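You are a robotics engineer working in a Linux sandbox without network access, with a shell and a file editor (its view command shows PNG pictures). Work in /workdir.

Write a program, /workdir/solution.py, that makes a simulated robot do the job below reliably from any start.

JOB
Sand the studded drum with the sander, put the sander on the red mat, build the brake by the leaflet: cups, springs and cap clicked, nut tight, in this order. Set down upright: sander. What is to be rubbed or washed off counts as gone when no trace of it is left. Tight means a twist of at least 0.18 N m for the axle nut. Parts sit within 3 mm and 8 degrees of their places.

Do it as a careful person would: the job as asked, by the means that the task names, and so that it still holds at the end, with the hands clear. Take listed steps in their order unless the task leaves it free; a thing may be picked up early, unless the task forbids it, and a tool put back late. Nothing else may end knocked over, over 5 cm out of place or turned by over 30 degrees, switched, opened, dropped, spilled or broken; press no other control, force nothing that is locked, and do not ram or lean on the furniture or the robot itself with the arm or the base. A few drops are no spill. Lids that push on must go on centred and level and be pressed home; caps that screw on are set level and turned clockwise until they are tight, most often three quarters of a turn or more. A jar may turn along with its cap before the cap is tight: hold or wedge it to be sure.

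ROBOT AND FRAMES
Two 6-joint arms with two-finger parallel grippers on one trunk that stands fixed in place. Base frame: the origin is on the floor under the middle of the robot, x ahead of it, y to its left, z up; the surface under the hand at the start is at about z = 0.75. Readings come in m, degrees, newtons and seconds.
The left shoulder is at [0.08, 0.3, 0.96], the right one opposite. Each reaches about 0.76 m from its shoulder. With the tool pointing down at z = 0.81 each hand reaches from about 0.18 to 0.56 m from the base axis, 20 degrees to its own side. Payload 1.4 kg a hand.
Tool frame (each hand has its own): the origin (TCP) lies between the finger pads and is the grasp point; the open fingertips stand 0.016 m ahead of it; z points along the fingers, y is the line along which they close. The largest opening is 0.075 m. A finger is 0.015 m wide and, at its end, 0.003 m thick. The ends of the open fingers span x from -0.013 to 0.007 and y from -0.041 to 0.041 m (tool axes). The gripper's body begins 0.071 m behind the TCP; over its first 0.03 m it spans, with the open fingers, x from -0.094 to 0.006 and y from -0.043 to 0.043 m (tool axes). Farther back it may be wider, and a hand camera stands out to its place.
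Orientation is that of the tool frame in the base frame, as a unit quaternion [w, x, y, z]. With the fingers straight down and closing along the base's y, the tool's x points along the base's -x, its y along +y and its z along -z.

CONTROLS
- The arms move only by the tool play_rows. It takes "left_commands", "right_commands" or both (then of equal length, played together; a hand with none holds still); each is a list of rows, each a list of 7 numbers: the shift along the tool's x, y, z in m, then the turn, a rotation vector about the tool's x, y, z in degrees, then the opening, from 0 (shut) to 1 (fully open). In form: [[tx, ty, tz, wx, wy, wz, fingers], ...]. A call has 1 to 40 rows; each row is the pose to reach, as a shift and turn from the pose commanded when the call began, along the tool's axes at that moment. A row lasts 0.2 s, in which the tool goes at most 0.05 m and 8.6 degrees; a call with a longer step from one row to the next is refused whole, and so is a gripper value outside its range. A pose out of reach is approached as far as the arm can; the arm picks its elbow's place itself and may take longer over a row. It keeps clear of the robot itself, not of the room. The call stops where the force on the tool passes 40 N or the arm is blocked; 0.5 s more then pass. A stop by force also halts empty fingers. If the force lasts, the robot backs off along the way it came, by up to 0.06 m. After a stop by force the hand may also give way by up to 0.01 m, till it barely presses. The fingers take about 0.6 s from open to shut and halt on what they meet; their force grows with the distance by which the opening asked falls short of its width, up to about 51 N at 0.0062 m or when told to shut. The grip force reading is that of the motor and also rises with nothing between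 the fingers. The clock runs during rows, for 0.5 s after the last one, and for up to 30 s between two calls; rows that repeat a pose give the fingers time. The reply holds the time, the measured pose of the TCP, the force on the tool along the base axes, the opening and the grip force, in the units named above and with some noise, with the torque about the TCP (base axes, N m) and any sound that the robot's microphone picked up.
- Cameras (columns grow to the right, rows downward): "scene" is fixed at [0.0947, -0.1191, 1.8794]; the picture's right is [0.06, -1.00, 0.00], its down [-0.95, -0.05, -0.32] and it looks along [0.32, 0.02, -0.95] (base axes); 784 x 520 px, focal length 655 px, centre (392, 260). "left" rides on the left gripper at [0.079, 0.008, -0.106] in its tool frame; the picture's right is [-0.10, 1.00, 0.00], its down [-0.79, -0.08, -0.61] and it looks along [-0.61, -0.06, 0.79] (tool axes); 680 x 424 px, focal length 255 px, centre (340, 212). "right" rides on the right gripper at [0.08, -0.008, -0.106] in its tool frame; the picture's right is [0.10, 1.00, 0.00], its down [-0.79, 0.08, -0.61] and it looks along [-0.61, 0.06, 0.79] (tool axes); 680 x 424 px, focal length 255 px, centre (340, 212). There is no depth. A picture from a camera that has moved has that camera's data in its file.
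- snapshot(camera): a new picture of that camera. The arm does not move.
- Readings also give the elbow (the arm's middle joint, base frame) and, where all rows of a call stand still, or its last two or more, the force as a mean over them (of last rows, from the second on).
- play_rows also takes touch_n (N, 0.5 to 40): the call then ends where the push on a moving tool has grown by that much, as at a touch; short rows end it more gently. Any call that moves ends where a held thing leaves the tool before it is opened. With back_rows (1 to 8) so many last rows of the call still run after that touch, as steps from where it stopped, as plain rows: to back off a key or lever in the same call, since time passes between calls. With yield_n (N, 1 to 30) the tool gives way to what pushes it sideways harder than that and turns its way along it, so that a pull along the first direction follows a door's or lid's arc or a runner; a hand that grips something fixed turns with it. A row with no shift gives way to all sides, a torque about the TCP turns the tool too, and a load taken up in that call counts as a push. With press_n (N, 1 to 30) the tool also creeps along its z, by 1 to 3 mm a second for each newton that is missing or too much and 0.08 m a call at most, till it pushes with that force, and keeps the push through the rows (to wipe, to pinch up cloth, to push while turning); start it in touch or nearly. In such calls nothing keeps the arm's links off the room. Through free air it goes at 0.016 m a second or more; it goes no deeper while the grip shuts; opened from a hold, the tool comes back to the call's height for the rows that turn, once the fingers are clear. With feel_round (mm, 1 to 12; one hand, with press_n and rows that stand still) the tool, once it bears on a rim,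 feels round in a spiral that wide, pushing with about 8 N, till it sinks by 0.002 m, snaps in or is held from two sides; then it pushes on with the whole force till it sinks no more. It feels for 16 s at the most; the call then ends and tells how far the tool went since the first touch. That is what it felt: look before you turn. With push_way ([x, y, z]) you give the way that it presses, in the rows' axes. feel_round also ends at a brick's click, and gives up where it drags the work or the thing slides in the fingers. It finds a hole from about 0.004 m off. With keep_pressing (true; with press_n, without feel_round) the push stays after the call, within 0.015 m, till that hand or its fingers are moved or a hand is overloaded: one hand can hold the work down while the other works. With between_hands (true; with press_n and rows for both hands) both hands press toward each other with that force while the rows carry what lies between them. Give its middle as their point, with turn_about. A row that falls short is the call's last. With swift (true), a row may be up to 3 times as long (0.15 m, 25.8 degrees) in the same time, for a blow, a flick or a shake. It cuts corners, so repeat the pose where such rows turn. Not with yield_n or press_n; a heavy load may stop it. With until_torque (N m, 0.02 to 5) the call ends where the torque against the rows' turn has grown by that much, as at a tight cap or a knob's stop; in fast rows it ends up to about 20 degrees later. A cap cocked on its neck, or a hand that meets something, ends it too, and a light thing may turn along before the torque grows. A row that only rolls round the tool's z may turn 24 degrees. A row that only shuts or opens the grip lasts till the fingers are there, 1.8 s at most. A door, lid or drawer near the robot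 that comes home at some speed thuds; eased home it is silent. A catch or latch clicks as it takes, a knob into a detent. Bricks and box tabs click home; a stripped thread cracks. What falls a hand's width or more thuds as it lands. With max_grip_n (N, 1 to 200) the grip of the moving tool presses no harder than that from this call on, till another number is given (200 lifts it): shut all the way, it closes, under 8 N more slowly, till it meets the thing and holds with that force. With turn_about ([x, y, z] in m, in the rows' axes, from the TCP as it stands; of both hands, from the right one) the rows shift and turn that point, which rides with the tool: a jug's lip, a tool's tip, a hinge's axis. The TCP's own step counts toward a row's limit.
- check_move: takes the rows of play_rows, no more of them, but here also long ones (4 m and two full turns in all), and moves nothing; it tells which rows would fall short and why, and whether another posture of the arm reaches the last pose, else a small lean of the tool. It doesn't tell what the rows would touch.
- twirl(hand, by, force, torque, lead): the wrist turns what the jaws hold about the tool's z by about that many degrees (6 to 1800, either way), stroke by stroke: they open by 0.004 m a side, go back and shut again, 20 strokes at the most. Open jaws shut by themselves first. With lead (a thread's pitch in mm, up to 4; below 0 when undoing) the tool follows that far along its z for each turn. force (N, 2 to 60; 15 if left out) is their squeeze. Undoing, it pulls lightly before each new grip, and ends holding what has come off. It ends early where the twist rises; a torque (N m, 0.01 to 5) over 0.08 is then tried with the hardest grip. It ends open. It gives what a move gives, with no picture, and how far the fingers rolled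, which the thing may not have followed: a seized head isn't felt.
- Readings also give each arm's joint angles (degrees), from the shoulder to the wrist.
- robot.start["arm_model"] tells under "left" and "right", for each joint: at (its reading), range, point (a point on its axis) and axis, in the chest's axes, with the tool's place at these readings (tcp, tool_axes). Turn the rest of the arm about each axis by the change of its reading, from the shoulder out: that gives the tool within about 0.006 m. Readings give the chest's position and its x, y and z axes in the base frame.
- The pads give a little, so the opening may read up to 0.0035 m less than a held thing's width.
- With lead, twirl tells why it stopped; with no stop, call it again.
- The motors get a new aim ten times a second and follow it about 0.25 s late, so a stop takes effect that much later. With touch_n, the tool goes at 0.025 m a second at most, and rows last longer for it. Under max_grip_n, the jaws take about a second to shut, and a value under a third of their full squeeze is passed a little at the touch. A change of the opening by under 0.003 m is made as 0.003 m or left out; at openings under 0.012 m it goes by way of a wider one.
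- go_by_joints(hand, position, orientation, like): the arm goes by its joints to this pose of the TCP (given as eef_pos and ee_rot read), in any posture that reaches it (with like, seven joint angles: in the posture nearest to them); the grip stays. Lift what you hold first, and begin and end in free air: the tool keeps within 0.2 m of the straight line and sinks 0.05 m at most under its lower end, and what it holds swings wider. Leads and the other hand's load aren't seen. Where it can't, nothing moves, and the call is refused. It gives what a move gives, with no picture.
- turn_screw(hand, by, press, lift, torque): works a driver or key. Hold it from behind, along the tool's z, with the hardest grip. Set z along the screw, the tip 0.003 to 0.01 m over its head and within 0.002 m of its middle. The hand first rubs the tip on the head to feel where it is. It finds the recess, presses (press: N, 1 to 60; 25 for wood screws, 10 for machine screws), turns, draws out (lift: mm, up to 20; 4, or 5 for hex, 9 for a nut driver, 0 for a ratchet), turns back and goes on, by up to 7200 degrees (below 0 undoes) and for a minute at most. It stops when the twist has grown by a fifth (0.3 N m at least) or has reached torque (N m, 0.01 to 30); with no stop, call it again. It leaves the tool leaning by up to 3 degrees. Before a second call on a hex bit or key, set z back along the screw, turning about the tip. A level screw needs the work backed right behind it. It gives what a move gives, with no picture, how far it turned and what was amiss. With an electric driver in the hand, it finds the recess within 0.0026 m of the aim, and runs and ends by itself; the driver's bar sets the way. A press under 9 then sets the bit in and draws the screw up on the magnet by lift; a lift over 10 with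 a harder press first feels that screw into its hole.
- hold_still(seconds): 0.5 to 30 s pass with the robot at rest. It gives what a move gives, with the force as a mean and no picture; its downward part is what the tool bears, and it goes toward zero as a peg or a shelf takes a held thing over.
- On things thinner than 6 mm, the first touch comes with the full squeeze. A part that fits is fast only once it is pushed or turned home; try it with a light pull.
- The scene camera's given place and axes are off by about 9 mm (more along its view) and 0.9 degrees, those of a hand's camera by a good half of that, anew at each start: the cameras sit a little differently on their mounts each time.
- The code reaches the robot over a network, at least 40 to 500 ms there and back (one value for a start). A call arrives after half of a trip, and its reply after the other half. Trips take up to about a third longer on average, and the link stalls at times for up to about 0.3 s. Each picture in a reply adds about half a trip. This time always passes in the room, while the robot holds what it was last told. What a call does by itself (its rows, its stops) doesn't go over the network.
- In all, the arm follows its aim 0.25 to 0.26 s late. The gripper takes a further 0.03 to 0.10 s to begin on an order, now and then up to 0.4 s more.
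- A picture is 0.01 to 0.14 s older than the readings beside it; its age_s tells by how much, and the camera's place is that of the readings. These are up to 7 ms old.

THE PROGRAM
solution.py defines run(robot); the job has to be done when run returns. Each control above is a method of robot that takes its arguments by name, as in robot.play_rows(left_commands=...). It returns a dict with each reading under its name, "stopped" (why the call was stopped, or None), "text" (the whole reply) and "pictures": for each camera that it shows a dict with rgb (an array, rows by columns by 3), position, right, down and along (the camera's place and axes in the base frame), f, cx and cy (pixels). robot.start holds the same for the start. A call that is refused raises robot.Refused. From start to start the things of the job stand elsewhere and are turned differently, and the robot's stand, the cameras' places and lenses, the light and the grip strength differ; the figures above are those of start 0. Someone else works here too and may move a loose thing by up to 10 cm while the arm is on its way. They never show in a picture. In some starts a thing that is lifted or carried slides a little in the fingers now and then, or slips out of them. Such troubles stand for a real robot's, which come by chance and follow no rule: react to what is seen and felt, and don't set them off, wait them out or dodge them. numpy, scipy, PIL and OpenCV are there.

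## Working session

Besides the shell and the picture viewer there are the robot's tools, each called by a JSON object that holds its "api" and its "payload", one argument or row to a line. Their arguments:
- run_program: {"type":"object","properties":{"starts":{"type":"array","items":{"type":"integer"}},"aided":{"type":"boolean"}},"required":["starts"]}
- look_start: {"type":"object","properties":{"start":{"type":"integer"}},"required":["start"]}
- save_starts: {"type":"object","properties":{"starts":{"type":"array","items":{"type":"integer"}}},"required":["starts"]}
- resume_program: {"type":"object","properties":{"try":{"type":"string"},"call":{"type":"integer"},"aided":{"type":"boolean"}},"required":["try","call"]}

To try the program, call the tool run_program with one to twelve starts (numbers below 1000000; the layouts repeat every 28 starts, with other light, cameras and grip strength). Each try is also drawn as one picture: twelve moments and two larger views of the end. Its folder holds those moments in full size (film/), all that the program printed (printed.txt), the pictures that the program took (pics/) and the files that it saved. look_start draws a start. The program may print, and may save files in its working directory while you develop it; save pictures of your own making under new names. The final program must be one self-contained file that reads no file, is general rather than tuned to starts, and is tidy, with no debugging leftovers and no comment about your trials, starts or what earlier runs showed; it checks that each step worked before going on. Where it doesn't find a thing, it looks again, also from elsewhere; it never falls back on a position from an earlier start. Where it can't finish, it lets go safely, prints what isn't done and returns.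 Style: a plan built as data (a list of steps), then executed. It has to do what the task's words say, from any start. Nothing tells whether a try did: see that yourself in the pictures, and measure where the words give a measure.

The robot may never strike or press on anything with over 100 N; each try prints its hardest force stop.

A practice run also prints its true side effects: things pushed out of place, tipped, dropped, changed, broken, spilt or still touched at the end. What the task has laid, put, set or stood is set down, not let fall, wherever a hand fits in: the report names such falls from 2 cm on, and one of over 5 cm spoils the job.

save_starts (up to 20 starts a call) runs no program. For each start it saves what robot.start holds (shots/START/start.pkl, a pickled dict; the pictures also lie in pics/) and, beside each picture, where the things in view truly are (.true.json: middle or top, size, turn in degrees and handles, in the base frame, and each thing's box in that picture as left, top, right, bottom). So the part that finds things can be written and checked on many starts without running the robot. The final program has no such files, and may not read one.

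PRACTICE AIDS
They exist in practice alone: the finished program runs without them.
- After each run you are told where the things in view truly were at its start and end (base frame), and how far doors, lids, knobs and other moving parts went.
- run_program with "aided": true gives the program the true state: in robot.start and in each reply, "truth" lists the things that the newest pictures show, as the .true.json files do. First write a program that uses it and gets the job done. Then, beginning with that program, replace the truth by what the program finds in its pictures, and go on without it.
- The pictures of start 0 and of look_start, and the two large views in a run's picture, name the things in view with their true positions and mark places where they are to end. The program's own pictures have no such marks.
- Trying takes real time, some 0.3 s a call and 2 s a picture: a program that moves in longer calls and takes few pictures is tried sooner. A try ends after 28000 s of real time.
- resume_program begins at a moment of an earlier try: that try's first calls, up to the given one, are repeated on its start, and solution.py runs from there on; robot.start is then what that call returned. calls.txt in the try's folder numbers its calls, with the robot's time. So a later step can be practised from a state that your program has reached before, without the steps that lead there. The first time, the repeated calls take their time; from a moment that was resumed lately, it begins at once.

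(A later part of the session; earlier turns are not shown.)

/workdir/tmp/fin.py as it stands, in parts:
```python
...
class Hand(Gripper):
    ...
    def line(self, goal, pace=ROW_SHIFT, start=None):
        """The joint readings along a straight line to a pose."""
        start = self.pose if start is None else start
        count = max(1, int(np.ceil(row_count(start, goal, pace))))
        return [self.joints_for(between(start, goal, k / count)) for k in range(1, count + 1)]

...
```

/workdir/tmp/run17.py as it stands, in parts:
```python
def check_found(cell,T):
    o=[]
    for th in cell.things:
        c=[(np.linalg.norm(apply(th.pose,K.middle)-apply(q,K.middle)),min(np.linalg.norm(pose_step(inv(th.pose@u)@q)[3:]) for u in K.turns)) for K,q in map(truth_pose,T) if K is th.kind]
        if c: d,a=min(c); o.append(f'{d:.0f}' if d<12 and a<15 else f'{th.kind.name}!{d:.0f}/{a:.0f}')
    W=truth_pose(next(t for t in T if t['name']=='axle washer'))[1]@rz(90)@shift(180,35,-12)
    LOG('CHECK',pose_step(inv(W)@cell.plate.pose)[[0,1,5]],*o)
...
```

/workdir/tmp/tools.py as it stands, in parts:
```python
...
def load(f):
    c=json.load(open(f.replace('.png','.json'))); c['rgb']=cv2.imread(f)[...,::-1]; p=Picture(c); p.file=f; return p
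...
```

View /workdir/tmp/m1.png

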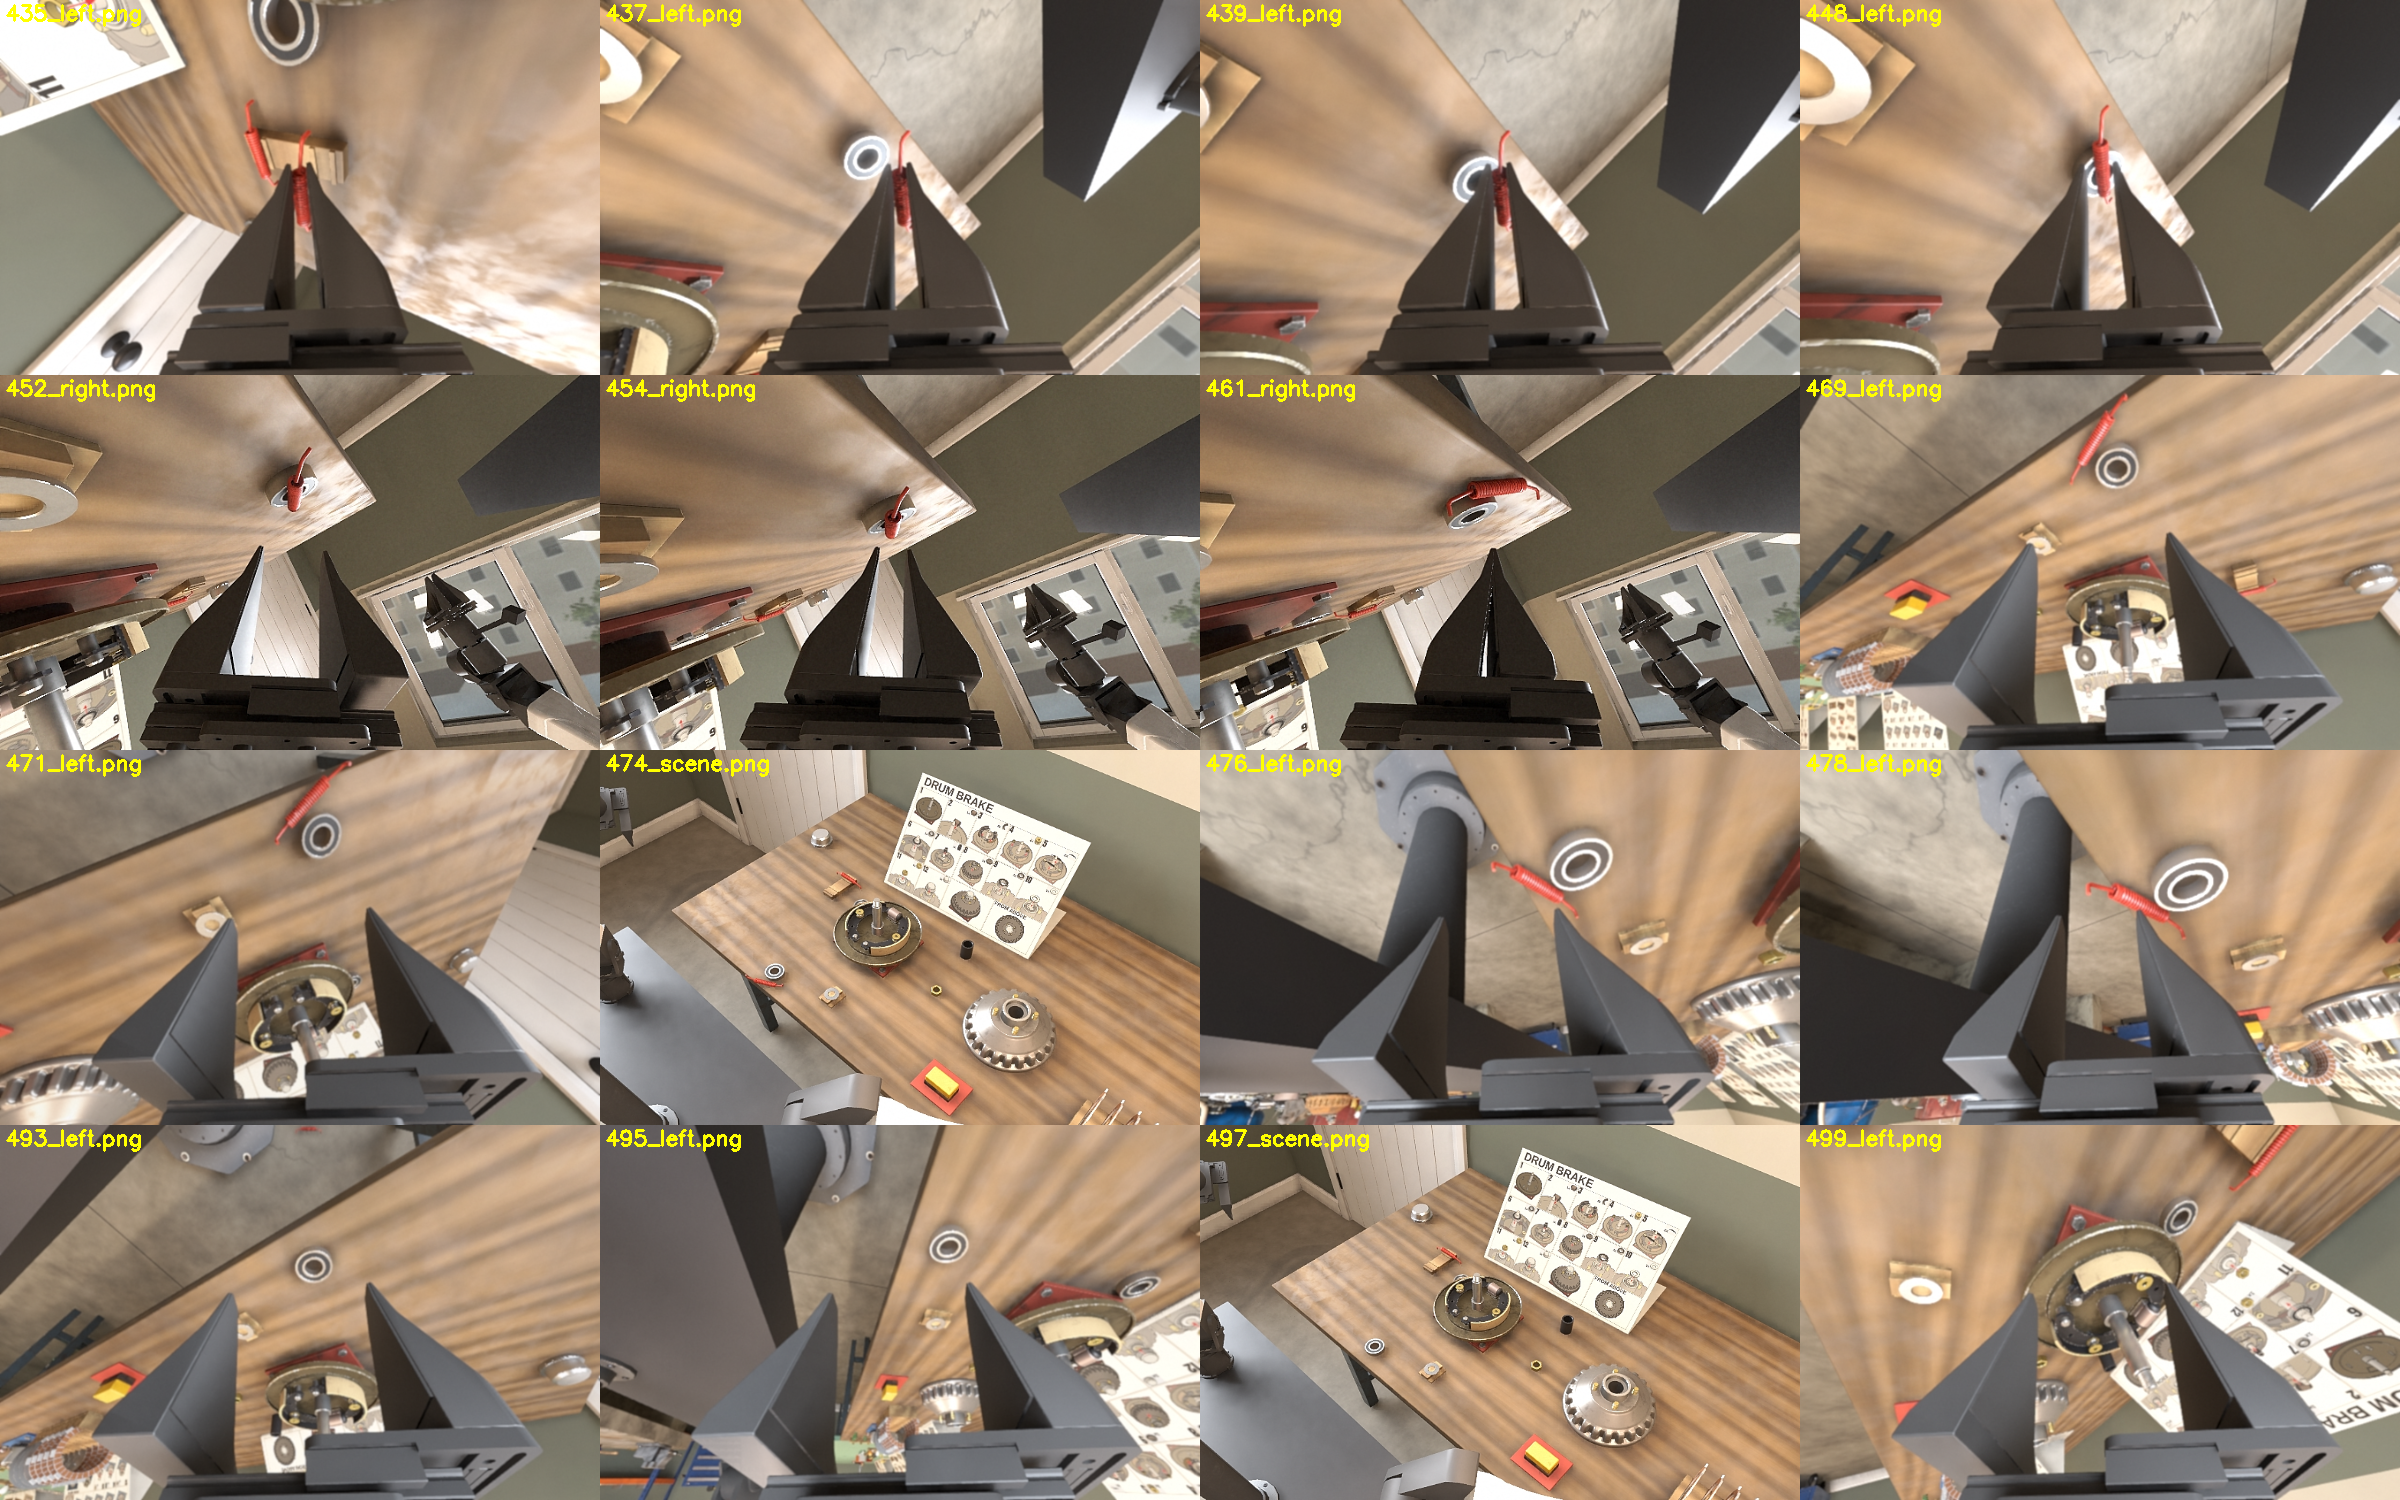

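```bash
cd /workdir; sed -n '440,492p' runs/094_start203/calls.txt | cut -c1-60 | paste -sd' '; cat src/g_hand.py
```

```text
440 1120.9 s play_rows 441 1122.0 s play_rows 442 1123.8 s play_rows 443 1130.8 s play_rows 444 1131.3 s snapshot 445 1135.8 s play_rows 446 1136.2 s snapshot 447 1141.8 s play_rows 448 1142.2 s snapshot 449 1150.2 s play_rows 450 1150.6 s snapshot 451 1156.0 s play_rows 452 1156.4 s snapshot 453 1163.0 s play_rows 454 1163.5 s snapshot 455 1172.7 s play_rows 456 1173.1 s snapshot 457 1176.8 s play_rows 458 1177.2 s snapshot 459 1181.1 s play_rows 460 1181.5 s snapshot 461 1185.2 s play_rows 462 1185.7 s snapshot 463 1189.0 s play_rows 464 1189.4 s snapshot 465 1193.0 s play_rows 466 1193.5 s snapshot 467 1197.4 s play_rows 468 1197.9 s snapshot 469 1203.7 s play_rows 470 1210.1 s play_rows 471 1210.5 s snapshot 472 1214.0 s play_rows 473 1214.4 s snapshot 474 1219.4 s play_rows 475 1219.9 s snapshot 476 1225.4 s play_rows 477 1225.8 s snapshot 478 1235.1 s play_rows 479 1235.5 s snapshot 480 1240.1 s play_rows 481 1240.5 s snapshot 482 1243.2 s play_rows 483 1243.7 s snapshot 484 1248.2 s play_rows 485 1248.7 s snapshot 486 1252.1 s play_rows 487 1252.6 s snapshot 488 1257.1 s play_rows 489 1257.5 s snapshot 490 1261.2 s play_rows 491 1261.7 s snapshot 492 1265.5 s play_rows
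# ---------------------------------------------------------------------------------------------
# A hand: where it truly is, and how its soft, sticky joints are brought to a pose.
# ---------------------------------------------------------------------------------------------

FULL_OPENING = 75.0
JOINT_RANGE = np.array([[-140, -80, 24, -84, 8, -114], [80, 112, 170, 84, 172, 114]])
USUAL_TORQUES = np.array([0, 9, 5, 0.7, 0, 0])
PLAY = 0.18
ERROR_SIGMA = np.array([[1.0, 0.8, 0.8, 2.2, 1.8, 2.2],       # of the joints' zeros
                        [0.0, 0.03, 0.04, 0.15, 0.15, 0.2],   # of their bend under 1 N m
                        [0.04, 0.03, 0.02, 0.02, 0.04, 0.04]])  # of their backlash
ERROR_MEAN = np.array([[0.0] * 6, [0.0, 0.045, 0.03, 0.6, 0.7, 0.3], [0.16, 0.04, 0.0, 0.0, 0.07, 0.06]])
WOBBLE = np.array([0.05, 0.04, 0.05, 0.12, 0.12, 0.12])
REACH_ERROR = (-3.0, 2.5)   # mean and spread

# z; x of the edge on the camera's side and of the far edge; y of the inner and the outer face
FINGER_SECTIONS = [(-49, 6.3, -67.1, 3.1, 23.4), (-39, 6.3, -56.2, 2.6, 19.3), (-27, 6.3, -44.4, 2.0, 14.3),
                   (-15, 6.3, -33.5, 1.5, 9.0), (-3, 6.2, -23.1, 0.95, 6.0), (7, 6.2, -14.6, 0.5, 4.5),
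                   (14, 6.2, -8.6, 0.2, 3.2), (16, 5.5, -6.2, 0.3, 2.9), (17, 4.2, -4.1, 0.6, 2.3)]
FINGERS = {s: loft([[(x, s * y, z) for x, y in [(far, inner), (near, inner), (near, outer), (far, outer)][::s]]
                    for z, near, far, inner, outer in FINGER_SECTIONS], BLACK, ends=(0, 1)) for s in (1, -1)}
PALM = (prism(box(-95, 8, -66, 66), -84, -49, BLACK) + prism(box(-85, -10, -34, 34), -250, -84, BLACK)).faces
STALK = (prism(box(0, 70, -10, 10), -126, -102, BLACK) + prism(box(62, 104, -32, 32), -134, -92, BLACK)).faces
BEAM = prism(ring(48, 6), -0.15, 1.15, BLACK).faces


def read_pose(reply, side):
    pose = shift(*np.array(reply[f"{side}_eef_pos"]) * 1000 - BENCH)
    pose[:3, :3] = Rotation.from_quat(np.roll(reply[f"{side}_ee_rot"], -1)).as_matrix()
    return pose


class Gripper:
    """Where a hand, its fingers and its camera truly are, given the readings."""

    def __init__(self, belief, side, start):
        self.belief, self.side = belief, side
        self.mount = inv(read_pose(start, side)) @ Picture(start["pictures"][side]).told
        self.joints, self.slack = np.delete(start[f"{side}_joint angles"], 2), np.zeros(6)
        self.opening = FULL_OPENING
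        self.weight, self.bears = 0.0, np.zeros(3)   # of the load, and where on the tool it hangs
        self.push = np.zeros(3)                      # the force that the tool is to put on what it touches
        self.forget()
        self.read(start)

    def forget(self):
        """Begins with what holds for any such arm. Pictures do not tell how far out things are, all together; its reach does."""
        belief, side, joints = self.belief, self.side, self.joints
        belief.reset((side, "errors"), ERROR_SIGMA.ravel(), ERROR_MEAN.ravel())
        belief.reset((side, "wobble"), WOBBLE)
        belief.reset((side, "foot"), [4.0, 3.0, 2.0, 0.3, 0.5, 0.0])
        belief.reset((side, "mount"), [3.2, 3.2, 5.5, 0.3, 0.3, 0.3])
        belief.reset((side, "jaws"), [0.2])
        usual = tool_pose([*shoulder(side)[:2] + [480, 0], 80], 0, 35)
        self.joints = inverse(side, usual)
        self.terms = self.error_terms(self.joints, np.zeros(6))
        pose, motion = self.frame(belief.mean)
        belief.tell((adjoint(shift(*-pose[:3, 3])) @ motion)[0], usual[0, 3] - pose[0, 3] + REACH_ERROR[0], REACH_ERROR[1])
        self.joints, self.terms, self.measured = joints, self.error_terms(joints, self.slack), False

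    def read(self, reply, way=()):
        """Takes in a reply; way: joint angles that the arm has passed since the last one."""
        joints = inverse(self.side, read_pose(reply, self.side))
        told = np.delete(reply[f"{self.side}_joint angles"], 2)
        if not np.abs(joints - told).max() < 0.5:
            joints = told
        steps = np.diff([self.joints, *way, joints], axis=0)
        for step in steps:
            self.slack = np.clip(self.slack + step / PLAY, -1, 1)
        kept = np.exp(-np.abs(steps).sum(0) / 12)
        self.belief.fade((self.side, "wobble"), kept, WOBBLE * np.sqrt(1 - kept ** 2))
        opening = reply[f"{self.side}_opening"] * 1000
        if opening != self.opening:
            self.belief.reset((self.side, "jaws"), [0.1 if opening > FULL_OPENING - 0.5 else 0.4 if opening else 3.0])
        self.joints, self.opening = joints, opening
        self.force = np.array(reply[f"{self.side}_ft_force"])
        self.torque = np.array(reply[f"{self.side}_wrist_torque"])
        self.terms = self.error_terms(joints, self.slack)

    def burden(self, joints):
        """The torques on the joints from the load and from the push."""
        point = apply(forward(self.side, joints), self.bears)
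        return joint_torques(self.side, joints, -self.weight * UP - self.push, point)

    def error_terms(self, joints, slack):
        torques = weight_torques(self.side, joints) + self.burden(joints) - USUAL_TORQUES
        return np.hstack([np.eye(6), np.diag(torques), -np.diag(slack)])

    def error(self, x):
        blocks = self.belief.blocks
        return self.terms @ x[blocks[self.side, "errors"]] + x[blocks[self.side, "wobble"]]

    def frame(self, x):
        links = link_poses(self.side, self.joints + self.error(x))
        motion, turns = np.zeros((6, len(x))), screws(self.side, links)
        motion[:, self.belief.blocks[self.side, "errors"]] = turns @ self.terms
        motion[:, self.belief.blocks[self.side, "wobble"]] = turns
        motion[:, self.belief.blocks[self.side, "foot"]] = adjoint(shift(*shoulder(self.side)))
        return self.foot(x) @ links[-1], motion

    def foot(self, x):
        place = shift(*shoulder(self.side))
        return place @ step_pose(x[self.belief.blocks[self.side, "foot"]]) @ inv(place)

    def camera(self, x):
        return self.belief.stepped(x, (self.side, "mount"), self.mount, self.mount, self.frame)

    def finger(self, sign, x):
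        (pose, motion), block = self.frame(x), self.belief.blocks[self.side, "jaws"]
        motion[:3, block] = sign * pose[:3, 1:2] / 2
        return pose @ shift(y=sign * (self.opening + x[block][0]) / 2), motion

    @property
    def pose(self):
        return self.frame(self.belief.mean)[0]

    @property
    def eye(self):
        return self.camera(self.belief.mean)[0]

    @property
    def body(self):
        return apply(self.pose, PALM)

    @property
    def fingers(self):
        return np.concatenate([apply(sight.frame(self.belief.mean)[0], sight.shape.faces) for sight in self.sights])

    @property
    def solid(self):
        """All of the hand and the arm that may hide things from another camera."""
        joints = [link[:3, 3] for link in link_poses(self.side, self.joints)[1:5]]
        arm = [apply(along(*pair), BEAM * [1, 1, np.linalg.norm(pair[1] - pair[0])]) for pair in itertools.pairwise(joints)]
        return np.concatenate([self.body, apply(self.pose, STALK), self.fingers, *arm])

    @property
    def sights(self):
        return [Sight(shape, functools.partial(self.finger, sign)) for sign, shape in FINGERS.items()]


ROWS_PER_CALL, ROW_SHIFT, ROW_TURN = 40, 42.0, 7.5
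TREMBLING = 33.0   # with the elbow straighter than this, the arm trembles
FRICTION = np.array([0.3, 0.9, 0.6, 0.55, 0.5, 0.45])           # how far each joint trails its aim
STIFFNESS = np.array([1.4, 1.4, 1.4, 0.175, 0.175, 0.175])       # N m for each degree that it trails


class Failed(Exception):
    """A step did not work."""


class Lost(Failed):
    """A thing is not where it was thought to be."""

    def __init__(self, thing, words="is not where it should be"):
        super().__init__(f"the {thing.kind.name} {words}")
        self.thing = thing


class Hopeless(Failed):
    """It is of no use to try the step again."""


class NoWay(Failed):
    """A hand has not moved, as there is no free way."""


def between(first, second, share):
    """The pose that is a share of the way from one pose to another."""
    return first @ step_pose(share * pose_step(inv(first) @ second))


def row_count(first, second, pace):
    step = pose_step(inv(first) @ second)
    return max(np.linalg.norm(step[:3]) / min(pace, ROW_SHIFT), np.linalg.norm(step[3:]) / ROW_TURN)


class Hand(Gripper):
    stays = False   # where it is, while the other one moves

    def __init__(self, robot, belief, side):
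        super().__init__(belief, side, robot.start)
        self.robot, self.aim, self.jaws, self.synced = robot, self.joints.copy(), FULL_OPENING, False
        self.ahead, self.bias = np.zeros(6), np.zeros(6)
        self.held, self.grasp, self.parked, self.clicks = None, None, False, 0
        self.shunned = []   # poses at which something has not worked

    def joints_for(self, pose, short=7.0):
        """The readings at which the tool is truly at a pose, or falls a little short of it."""
        joints = inverse(self.side, inv(self.foot(self.belief.mean)) @ pose, short)
        if np.isnan(joints).any():
            raise Failed(f"the {self.side} arm is too short")
        errors = self.belief.mean[self.belief.blocks[self.side, "errors"]]
        return joints - self.error(self.belief.mean) - (self.error_terms(joints, self.slack) - self.terms) @ errors

    def play(self, aims, jaws=None, **options):
        """Sends joint aims as rows, and tells why the robot stopped, if it did."""
        self.jaws = self.jaws if jaws is None else float(np.clip(jaws, 0, FULL_OPENING))
        rows, stride = [], 3.0 if options.get("swift") else 1.05
        for ends in itertools.pairwise([self.aim, *np.clip(aims, JOINT_RANGE[0] - 4, JOINT_RANGE[1] + 3)]):
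            stretched = min(ends[0][2], ends[1][2]) < TREMBLING + 8
            for count in itertools.count(2 + int(stretched * abs(ends[1][2] - ends[0][2]) / 2)):
                way = np.linspace(*ends, count)
                if all(row_count(*step, ROW_SHIFT) < stride for step in itertools.pairwise(forward(self.side, way))):
                    break
            rows += list(way[1:])
        for first in range(0, len(rows), ROWS_PER_CALL):
            batch = np.array(rows[first:first + ROWS_PER_CALL])
            origin = inv(forward(self.side, self.aim))
            commands = [[*pose_step(origin @ forward(self.side, aim)) / [1e3, 1e3, 1e3, 1, 1, 1], self.jaws / FULL_OPENING]
                        for aim in batch]
            reply = self.call(self.robot.play_rows, **{f"{self.side}_commands": np.array(commands).tolist()}, **options)
            way = list(itertools.accumulate(batch, lambda q, aim: np.clip(q, aim - FRICTION, aim + FRICTION),
                                            initial=self.joints))
            self.read(reply, way if not reply["stopped"] and np.abs(batch - self.aim).max() > 4 else ())
            self.aim = batch[-1]
            trouble = reply["stopped"] or next((reply[key] for key in reply if "out of reach" in key), None)
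            if trouble:
                self.aim, self.synced = self.joints.copy(), False
            self.check_hold()
            if trouble:
                return trouble
        return None

    def call(self, control, **arguments):
        try:
            self.reply = control(**arguments)
        except self.robot.Refused as refusal:
            raise Failed(f"the {self.side} arm refused a move: {refusal}") from None
        self.clicks += "snap" in str(self.reply.get("heard"))
        return self.reply

    def check_hold(self):
        if self.held and (self.opening < max(self.grasp.width - 7, self.grasp.width / 3) or "left the tool" in str(self.reply["stopped"])):
            thing, self.held = self.held, None
            raise Lost(thing)

    def jump(self, aim):
        """Gives the robot a joint aim outright, and tells why it stopped, if it did."""
        pose = forward(self.side, aim)
        quaternion = np.roll(Rotation.from_matrix(pose[:3, :3]).as_quat(), 1)
        try:
            self.read(self.call(self.robot.go_by_joints, hand=self.side, position=((pose[:3, 3] + BENCH) / 1000).tolist(),
                                orientation=quaternion.tolist(), like=np.insert(aim, 2, 0).tolist()))
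        except Failed:
            return self.read(self.call(self.robot.hold_still, seconds=0.5)) if self.stays else self.play([aim])
        self.synced = not self.reply["stopped"]
        self.aim = aim if self.synced else self.joints.copy()
        self.check_hold()
        return self.reply["stopped"]

    def relax(self):
        """Stops pushing, and stays where it is."""
        self.push = np.zeros(3)
        self.follow([self.joints])

    def sync(self):
        """In free air: the robot's own aim is unknown after a stop."""
        if not self.synced:
            self.jump(self.aim)

    @property
    def friction(self):
        """The shoulder sticks the more, the more it bears."""
        return FRICTION + 0.06 * (weight_torques(self.side, self.joints)[1] - 8.5) * np.eye(6)[1]

    def lead(self, way):
        """Aims that draw the joints along a way: each runs ahead by its friction and by its burden."""
        aims, friction = [], self.friction
        for last, joints in zip([self.joints, *way], way):
            self.ahead = np.clip(self.ahead + 6 * (joints - last), -friction, friction)
            aims.append(joints + self.ahead + self.bias - self.burden(joints) / STIFFNESS)
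        return aims

    def follow(self, way, jaws=None, **options):
        return self.play(self.lead(way), jaws, **options)

    def line(self, goal, pace=ROW_SHIFT, start=None):
        """The joint readings along a straight line to a pose."""
        start = self.pose if start is None else start
        count = max(1, int(np.ceil(row_count(start, goal, pace))))
        return [self.joints_for(between(start, goal, k / count)) for k in range(1, count + 1)]

    def go(self, goal, pace=ROW_SHIFT, jaws=None, **options):
        return self.follow(self.line(goal, pace), jaws, **options)

    def settle(self, goal, point=(0, 0, 0), tolerance=(1.0, 1.0), tries=6):
        """Brings a point of the tool to where a pose has it, within tolerances sideways and in height."""
        bias = self.bias
        for attempt in range(tries + 1):
            miss = apply(goal, point) - apply(self.pose, point)
            off = max(np.hypot(*miss[:2]) / tolerance[0], abs(miss[2]) / tolerance[1])
            if off < 1 or attempt == tries:
                self.bias = self.bias if off < 2.5 else bias   # else it was not friction that held it up
                return off
            self.play([self.nudge(self.joints_for(goal))])

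    def nudge(self, target):
        """The aim that works the joints, which have stuck short of a target, on towards it."""
        error, friction = target - self.joints, self.friction
        self.ahead = np.clip(np.where(error * self.ahead < 0, 0.4 * self.ahead, self.ahead) + 3 * error, -friction, friction)
        self.bias = np.clip(self.bias + np.where(np.abs(self.ahead) == friction, 0.3 * error.clip(-1, 1), 0), -1.2, 1.2)
        return target + self.ahead + self.bias - self.burden(target) / STIFFNESS

    @property
    def points(self):
        """Points all over the hand and the forearm."""
        elbow, wrist, swing = (link[:3, 3] for link in link_poses(self.side, self.joints)[2:5])
        centres = np.r_[apply(self.pose, HAND_BALLS[:, :3]), np.linspace(elbow, wrist, 8), [swing]]
        radii = np.r_[HAND_BALLS[:, 3], [ARM_RADIUS] * 9]
        skin = centres[:, None] + radii[:, None, None] * ALL_ROUND
        return np.r_[skin.reshape(-1, 3), apply(self.pose, finger_points(self.opening))]

    def snapshot(self):
        return Picture(self.robot.snapshot(camera=self.side)["pictures"][self.side])


def tool_pose(position, yaw, pitch, roll=0.0):
    """The fingers point down, then are raised by pitch towards the heading yaw."""
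    return shift(*position) @ rz(yaw) @ ry(180 - pitch) @ rz(roll)
```

```bash
cd /workdir; cat src/h_room.py src/d_kin.py; ls shots | tr '\n' ' '; cat tmp/t104.py
```

```text
# ---------------------------------------------------------------------------------------------
# Room: what stands in the arms' way, and ways round it.
# ---------------------------------------------------------------------------------------------


def cloud(faces, spacing=3.0):
    """Points all over some triangles."""
    counts = np.ceil(np.linalg.norm(faces - np.roll(faces, 1, 1), axis=2).max(1) / spacing + 1e-6).astype(int)
    points = []
    for n in np.unique(counts):
        shares = np.array([(i, j, n - i - j) for i in range(n + 1) for j in range(n + 1 - i)]) / n
        points.append((shares @ faces[counts == n]).reshape(-1, 3))
    points = np.concatenate(points)
    return points[np.unique(np.round(points / spacing * 1.2).astype(int), axis=0, return_index=True)[1]]


FINGER_CLOUDS = {s: np.r_[cloud(shape.faces[shape.faces[..., 2].min(1) > -4], 2.2), cloud(shape.faces, 7)]
                 for s, shape in FINGERS.items()}
FINGER_CORNERS = np.unique(FINGERS[1].faces.reshape(-1, 3), axis=0)
HAND_BALLS = np.array([(x, y, -86, 15) for x in np.linspace(-81, -7, 6) for y in np.linspace(-30, 30, 5)]
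                      + [(x, y, -62, 9) for x in np.linspace(-72, -3, 6) for y in (-25, 25)]
                      + [(-44, y, z, 38) for y, z in ((-12, -115), (12, -115), (0, -140), (0, -166))]
                      + [(x, 0, -114, 14) for x in (10, 30, 50)] + [(84, y, -112, 24) for y in (-8, 8)], float)
HEELS = np.array([(-94.0, y, -71) for y in (-43, 43)])   # the corners of the gripper's body
ALL_ROUND = unit(cloud(prism(box(-1, 1, -1, 1), -1, 1, GREY).faces, 0.6))
ARM_RADIUS, WAY_MARGIN = 42.0, 18.0
PLATFORM = np.array([168.0, 132.0])   # x of the front edge and z of the top of the robot's own stand


def finger_points(opening):
    return np.concatenate([points + [0, s * opening / 2, 0] for s, points in FINGER_CLOUDS.items()])


def finger_height(poses, opening):
    """How high the fingers' lowest point is over the bench."""
    up = poses[..., 2, :3].copy()
    up[..., 1] = -np.abs(up[..., 1])
    return (up @ FINGER_CORNERS.T).min(-1) + up[..., 1] * opening / 2 + poses[..., 2, 3]


def way_back(pose):
    """The way back from a pose of the tool: as upright as the jaws allow."""
    closing = pose[..., :3, 1]
    return unit(UP - closing * closing[..., 2:])


def backed(pose, distance):
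    moved = pose.copy()
    moved[..., :3, 3] += way_back(pose) * distance
    return moved


def strain(joints):
    """The cost of a posture: near the arm's full stretch, near a joint's end, or far twisted."""
    room = np.minimum(joints - JOINT_RANGE[0], JOINT_RANGE[1] - joints)
    ends = (np.clip(1 - room / [20, 20, 35, 20, 20, 15], 0, 1) ** 2).sum(-1) * 3
    ends += np.clip((TREMBLING + 2 - joints[..., 2]) / 3, 0, 2)
    return np.nan_to_num(ends + np.abs(joints[..., 4] - 90) / 90 + np.abs(joints[..., 5]) / 150, nan=np.inf, posinf=np.inf)


class Room:
    """The obstacles for one hand, as points; load: points of what it holds, in the tool's frame."""

    def __init__(self, hand, points, load=np.zeros((0, 3))):
        self.side, self.load, self.shunned = hand.side, load, hand.shunned
        self.unfoot, self.error = inv(hand.foot(hand.belief.mean)), hand.error(hand.belief.mean)
        self.tree = cKDTree(points, balanced_tree=False, compact_nodes=True)

    def gap(self, points, radii=0.0, far=20.0):
        bound = far + np.max(radii)
        distances = self.tree.query(points, eps=0.05, distance_upper_bound=bound)[0]
        return (distances.clip(0, bound) - radii).min(-1, initial=far)

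    def joints(self, poses):
        """The joint angles for poses; NaN where the arm cannot take them or the hand meets the robot or the bench."""
        joints = inverse(self.side, self.unfoot @ poses)
        both = np.stack([joints, joints - self.error])
        fits = np.asarray(((both > JOINT_RANGE[0] + 2) & (both < JOINT_RANGE[1] - 2)).all((0, -1)))
        centres, radii = apply(poses[fits], HAND_BALLS[:, :3]), HAND_BALLS[:, 3]
        stand = np.linalg.norm(np.maximum(centres[..., ::2] - PLATFORM, 0), axis=-1)
        foot = np.linalg.norm(np.maximum(centres - shoulder(self.side), [-np.inf, -np.inf, 0]), axis=-1) - 108
        fits[fits] = (np.minimum.reduce([stand, foot, centres[..., 2] + 8]) - radii).min(-1) > 3
        fits[fits] = apply(poses[fits], HEELS)[..., 2].min(-1) > 4
        return np.where(fits[..., None], joints, np.nan)

    def arm_gap(self, poses, joints):
        elbow, wrist, swing = (link[..., :3, 3] for link in link_poses(self.side, joints)[2:5])
        centres = np.concatenate([np.linspace(elbow, wrist, 8), np.linspace(wrist, swing, 3)[1:]])
        return np.minimum(self.gap(np.moveaxis(centres, 0, -2), ARM_RADIUS),
                          self.gap(apply(poses, HAND_BALLS[:, :3]), HAND_BALLS[:, 3]))

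    def free(self, poses, opening):
        """The least free space round the arm, the fingers and the load, for each of some poses."""
        joints = self.joints(poses)
        points = apply(poses, np.r_[finger_points(opening)[::3], self.load])
        gaps = np.minimum.reduce([self.arm_gap(poses, np.nan_to_num(joints)), self.gap(points), points[..., 2].min(-1)])
        return np.where(np.isnan(joints).any(-1), -100.0, gaps)

    def bounds(self, poses, opening, rise=0.0):
        """What speaks against the tool's being at poses, and some way above them, as far as the arm and the bench go."""
        height = finger_height(poses, opening)
        costs, open_ones = np.full(height.shape, np.inf), (height > -0.6) & (poses[..., 2, 2] < -0.1)
        costs[open_ones] = strain(self.joints(poses[open_ones])) + np.clip(1 - height[open_ones] / 1.5, 0, None) / 2
        open_ones = costs < np.inf
        costs[open_ones] += np.where(np.isnan(self.joints(backed(poses[open_ones], 25))).any(-1), np.inf, 0)
        if rise:
            costs[open_ones] = np.maximum(costs[open_ones], strain(self.joints(shift(z=rise) @ poses[open_ones])))
        return costs

    def crowding(self, pose, opening):
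        """What speaks against a pose, and the way to it, for the things around."""
        arm = self.arm_gap(pose, self.joints(pose))
        if arm < 3:
            return np.inf
        fingers = self.gap(apply(np.stack([backed(pose, back) for back in range(0, 41, 10)]), finger_points(opening)), far=6).min()
        likeness = sum(np.exp(-np.square(pose_step(inv(other) @ pose) / [30, 30, 30, 15, 15, 15]).sum()) for other in self.shunned)
        return np.inf if fingers < 1.4 else 2 * max(1 - arm / 15, 0) + 2 * max(1 - fingers / 5, 0) + 2 * likeness

    def raised(self, pose, height, opening=None):
        """The pose at no less than a height, moved aside as far as the arm and, given an opening, the room need."""
        asides = np.r_[[[0, 0]], *(ring(radius, 8) for radius in (15, 35, 60, 100, 140))]
        outward = rz(heading(pose[:3, 3] - shoulder(self.side)))
        poses = np.repeat(pose[None], len(asides), 0)
        poses[:, :3, 3] += apply(outward, np.c_[asides, np.full(len(asides), max(height - pose[2, 3], 0))])
        costs = np.linalg.norm(asides, axis=1) + np.where(np.isnan(self.joints(poses)).any(1), np.inf, 0)
        near = np.argsort(costs, kind="stable")[:17]
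        if opening is not None and costs[near[0]] < np.inf:
            costs[near] -= 4 * self.free(poses[near], opening)
        return poses[near[costs[near].argmin()]] if costs[near[0]] < np.inf else pose

    def clear_of(self, pose, distance):
        """The pose drawn back from a grasp by a distance, or by as much of it as the arm can."""
        poses = np.array([backed(pose, share * distance) for share in (1, 0.85, 0.7, 0.5, 0.3, 0)])
        return poses[np.isnan(self.joints(poses)).any(1).argmin()]

    def steady(self, pose, opening):
        """The pose drawn towards the shoulder till the arm is out of its last stretch, where it trembles."""
        inward = unit((shoulder(self.side) - pose[:3, 3]) * [1, 1, 0])
        poses = np.array([shift(*distance * inward) @ pose for distance in range(0, 31, 3)])
        fits = self.joints(poses)[:, 2] > TREMBLING + 5
        return pose if fits[0] else poses[(fits & (self.free(poses, opening) > 3)).argmax()]

    def stretch(self, first, second):
        """Poses between two, evenly spread in the joints."""
        ends = inverse(self.side, self.unfoot @ np.stack([first, second]))
        if np.isnan(ends).any():
            return second[None]
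        count = int(max(row_count(first, second, 20), np.abs(ends[1] - ends[0]).max() / 5)) + 1
        return inv(self.unfoot) @ forward(self.side, np.linspace(*ends, count + 1)[1:])

    def way(self, start, goal, opening):
        """Poses that lead to a goal, as low as the room allows; None if there is no way."""
        ends = np.stack([start, goal])
        spaces = self.free(ends, opening)
        if spaces[1] < -5:
            return None
        best, least = None, -15.0
        for height in [None, *np.arange(ends[:, 2, 3].min() + 25, 380, 25)]:
            stops = [start, goal] if height is None else [start, *(self.raised(end, height, opening) for end in ends), goal]
            poses = np.concatenate([self.stretch(*pair) for pair in itertools.pairwise(stops)])
            distances = np.linalg.norm(poses[:, None, :3, 3] - ends[:, :3, 3], axis=2)
            needed = np.where(spaces > -100, spaces - 3 + 0.25 * distances, np.where(distances < 30, -100, WAY_MARGIN))
            gaps = self.free(poses, opening)
            spare = (gaps - needed.min(1).clip(None, WAY_MARGIN)).min()
            if spare >= 0:
                return poses
            if spare > least + 1 and gaps.min() > min(spaces.min() - 2, 3):
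                best, least = poses, spare
        LOG("NARROW", least, spaces)
        return best

# ---------------------------------------------------------------------------------------------
# The arms' kinematics. Joints: base, shoulder, elbow, wrist pitch, wrist swing, roll.
# ---------------------------------------------------------------------------------------------

SIDES = {"left": 1, "right": -1}
UPPER_ARM, FOREARM, FOREARM_BEND, WRIST = 264.0, 252.3, 13.78, 74.0
FULL_STRETCH = 515.0   # from the shoulder to the wrist
TCP_FROM_WRIST = np.array([44.0, 0.0, 166.4])
LINK_MASSES = {1: (1.2, (0, 0, 132)), 2: (0.8, (0, 0, 130)), 3: (0.4, (-20, 0, 50)), 4: (0.4, (0, 0, 20)),
               5: (0.7, (10, 0, 80))}


def shoulder(side):
    return np.array([60.0, 300.0 * SIDES[side], 210.0])


def link_poses(side, joints):
    """The poses of the six links, each with its origin on its joint's axis, and of the tool."""
    s, joints = SIDES[side], np.moveaxis(joints, -1, 0)
    steps = (shift(*shoulder(side)) @ rz(-s * joints[0]), shift(20) @ ry(joints[1]),
             shift(z=UPPER_ARM) @ ry(joints[2] - FOREARM_BEND), shift(z=FOREARM) @ ry(joints[3] + FOREARM_BEND),
             shift(z=WRIST) @ rx(s * (90 - joints[4])), rz(-s * joints[5]), shift(*TCP_FROM_WRIST))
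    return list(itertools.accumulate(steps, np.matmul))


def forward(side, joints):
    return link_poses(side, joints)[-1]


def inverse(side, pose, short=0.0):
    """The joint angles for one or many poses of the tool, elbow up; NaN where the arm falls short by more than is allowed."""
    s = SIDES[side]
    x, y, z = np.moveaxis(pose[..., :3, 3] - pose[..., :3, :3] @ TCP_FROM_WRIST - shoulder(side), -1, 0)
    base = angle_of(x, y)
    local = rz(-base) @ pose
    pitch = angle_of(local[..., 2, 2], local[..., 0, 2]) % 360
    local = ry(-pitch) @ local
    swing = angle_of(local[..., 2, 2], -local[..., 1, 2])
    local = rx(-swing) @ local
    roll = angle_of(local[..., 0, 0], local[..., 1, 0])
    out = np.hypot(x, y) - 20 - WRIST * np.sin(np.radians(pitch))
    up = z - WRIST * np.cos(np.radians(pitch))
    span = np.hypot(out, up)
    cosine = (span.clip(20, FULL_STRETCH) ** 2 - UPPER_ARM ** 2 - FOREARM ** 2) / (2 * UPPER_ARM * FOREARM)
    bend = np.arccos(np.where(span < FULL_STRETCH + short, cosine, np.nan))
    upper = angle_of(up, out) - angle_of(UPPER_ARM + FOREARM * cosine, FOREARM * np.sin(bend))
    elbow = np.degrees(bend) + FOREARM_BEND
    return np.stack([-s * base, upper, elbow, pitch - upper - elbow, 90 - s * swing, -s * roll], -1)


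def screws(side, links):
    """Columns: the motion, in the base's axes, for one degree of each joint."""
    s = SIDES[side]
    axes = np.array([link[:3, k] * sign for link, k, sign in zip(links, (2, 1, 1, 1, 0, 2), (-s, 1, 1, 1, -s, -s))])
    return np.c_[np.radians(np.cross([link[:3, 3] for link in links[:6]], axes)), axes].T


def joint_torques(side, joints, force, point, torque=(0.0, 0.0, 0.0)):
    """What a force (N) at a point of the tool and a torque (N m) come to at the joints."""
    moment = np.cross(point, force) / 1000 + torque
    return screws(side, link_poses(side, joints)).T @ np.r_[np.degrees(force) / 1000, moment]


def weight_torques(side, joints):
    links = link_poses(side, joints)
    motions, torques = screws(side, links), np.zeros(6)
    for k, (mass, centre) in LINK_MASSES.items():
        force = -9.81 * mass * UP
        torques[:k + 1] += motions[:, :k + 1].T @ np.r_[np.degrees(force), np.cross(apply(links[k], centre), force)] / 1000
    return torques


0 1 10 11 12 13 14 15 16 17 18 19 2 20 21 22 23 24 25 26 27 28 29 3 30 31 32 33 34 35 36 37 38 39 4 5 6 7 8 9 import sys; sys.path.insert(0,'tmp')
import rp,numpy as np
np.set_printoptions(precision=1,suppress=True,linewidth=200)
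m=rp.current(); robot=rp.Replay([],0,0); m._DBG['robot']=robot; m._DBG['log']=sys.stdout
cell=m.load_state(robot,'/workdir/runs/083_start122/state_1153.pkl')
cap=cell.the(m.CAP); print(cap.pose[:3,3]); h=cell.hands[0]; R=cell.room(h,[cap]); print(R.error, m.pose_step(R.unfoot), h.joints)
for x in (0,-3,-6,-8,-11):
  for floor,pitch in ((11,52),(11,54),(14,56),(16,56),(16,57),(18,58)):
    T=m.shift(*cap.pose[:3,3])@m.rz(m.heading(cap.pose[:3,3]-m.shoulder('left')))@m.shift(x)@m.pinch(floor,pitch,14)
    J=m.inverse('left',R.unfoot@T); c=m.apply(T,m.HAND_BALLS[:,:3]); 
    print(x,floor,pitch,J,J-R.error,'cam %.1f'%(c[:,2]-m.HAND_BALLS[:,3]).min(),R.bounds(T[None],np.array([62.])), R.joints(m.backed(T,25)))
```

```bash
cd /workdir; cat > tmp/t106.py <<'E'
import sys,json,glob,cv2,numpy as np
ims=[]
for s in (0,3,7,10,11,22,13,16):
    f=glob.glob(f'shots/{s}/pics/*scene.png')[0]; J=json.load(open(f.replace('.png','.json'))); T=[]
    for g in glob.glob(f'shots/{s}/pics/*.true.json')+glob.glob(f'shots/{s}/*.true.json'):
        t=json.load(open(g)); T+=t if isinstance(t,list) else t.get('things',[])
    w=[t for t in T if t['name']=='axle washer']
    if not w: print(s,'no washer'); continue
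    w=w[0]; print(s,{k:v for k,v in w.items() if k!='box'})
    p=np.array(w.get('middle',w.get('top')))*1000; a=np.radians(w['turn'] if 'turn' in w else w['turn_deg'])+np.pi/2
    R=np.array([[np.cos(a),-np.sin(a)],[np.sin(a),np.cos(a)]]); o=p[:2]+R@[180,35]
    X,Y=np.mgrid[450:-450:-2,700:-700:-2]; P=np.stack([X,Y],-1)@R.T+o; P=np.dstack([P,np.full(X.shape,750)])/1000-J['position']
    z=P@J['along']; u=J['cx']+J['f']*(P@J['right'])/z; v=J['cy']+J['f']*(P@J['down'])/z
    im=cv2.remap(cv2.imread(f),u.astype('f'),v.astype('f'),1)
    for x in range(-400,401,100): cv2.line(im,(0,(450-x)//2),(700,(450-x)//2),(0,255,0) if x else (0,0,255),1)
    for y in range(-600,601,100): cv2.line(im,((700-y)//2,0),((700-y)//2,450),(0,255,0) if y else (0,0,255),1)
    cv2.putText(im,f'{s} {o.round()} {np.degrees(a):.0f}',(5,20),0,0.7,(0,255,255),2); ims.append(im)
while len(ims)%3: ims.append(ims[0]*0)
cv2.imwrite('tmp/m1.png',np.vstack([np.hstack(ims[i:i+3]) for i in range(0,len(ims),3)]))
E
ls shots/0 shots/0/pics; python tmp/t106.py
```

```text
shots/0:
pics
start.pkl

shots/0/pics:
000_left.json
000_left.png
000_left.true.json
000_right.json
000_right.png
000_right.true.json
000_scene.json
000_scene.png
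000_scene.true.json
0 {'name': 'axle washer', 'centre': [0.365, -0.015, 0.763], 'size': [0.032, 0.032, 0.003], 'yaw': -90.0, 'tilt': 0, 'foot_top_z': [0.762, 0.765]}Traceback (most recent call last):
  File "/workdir/tmp/t106.py", line 10, in <module>
    p=np.array(w.get('middle',w.get('top')))*1000; a=np.radians(w['turn'] if 'turn' in w else w['turn_deg'])+np.pi/2
      ~~~~~~~~~~~~~~~~~~~~~~~~~~~~~~~~~~~~~~^~~~~
TypeError: unsupported operand type(s) for *: 'NoneType' and 'int'
```

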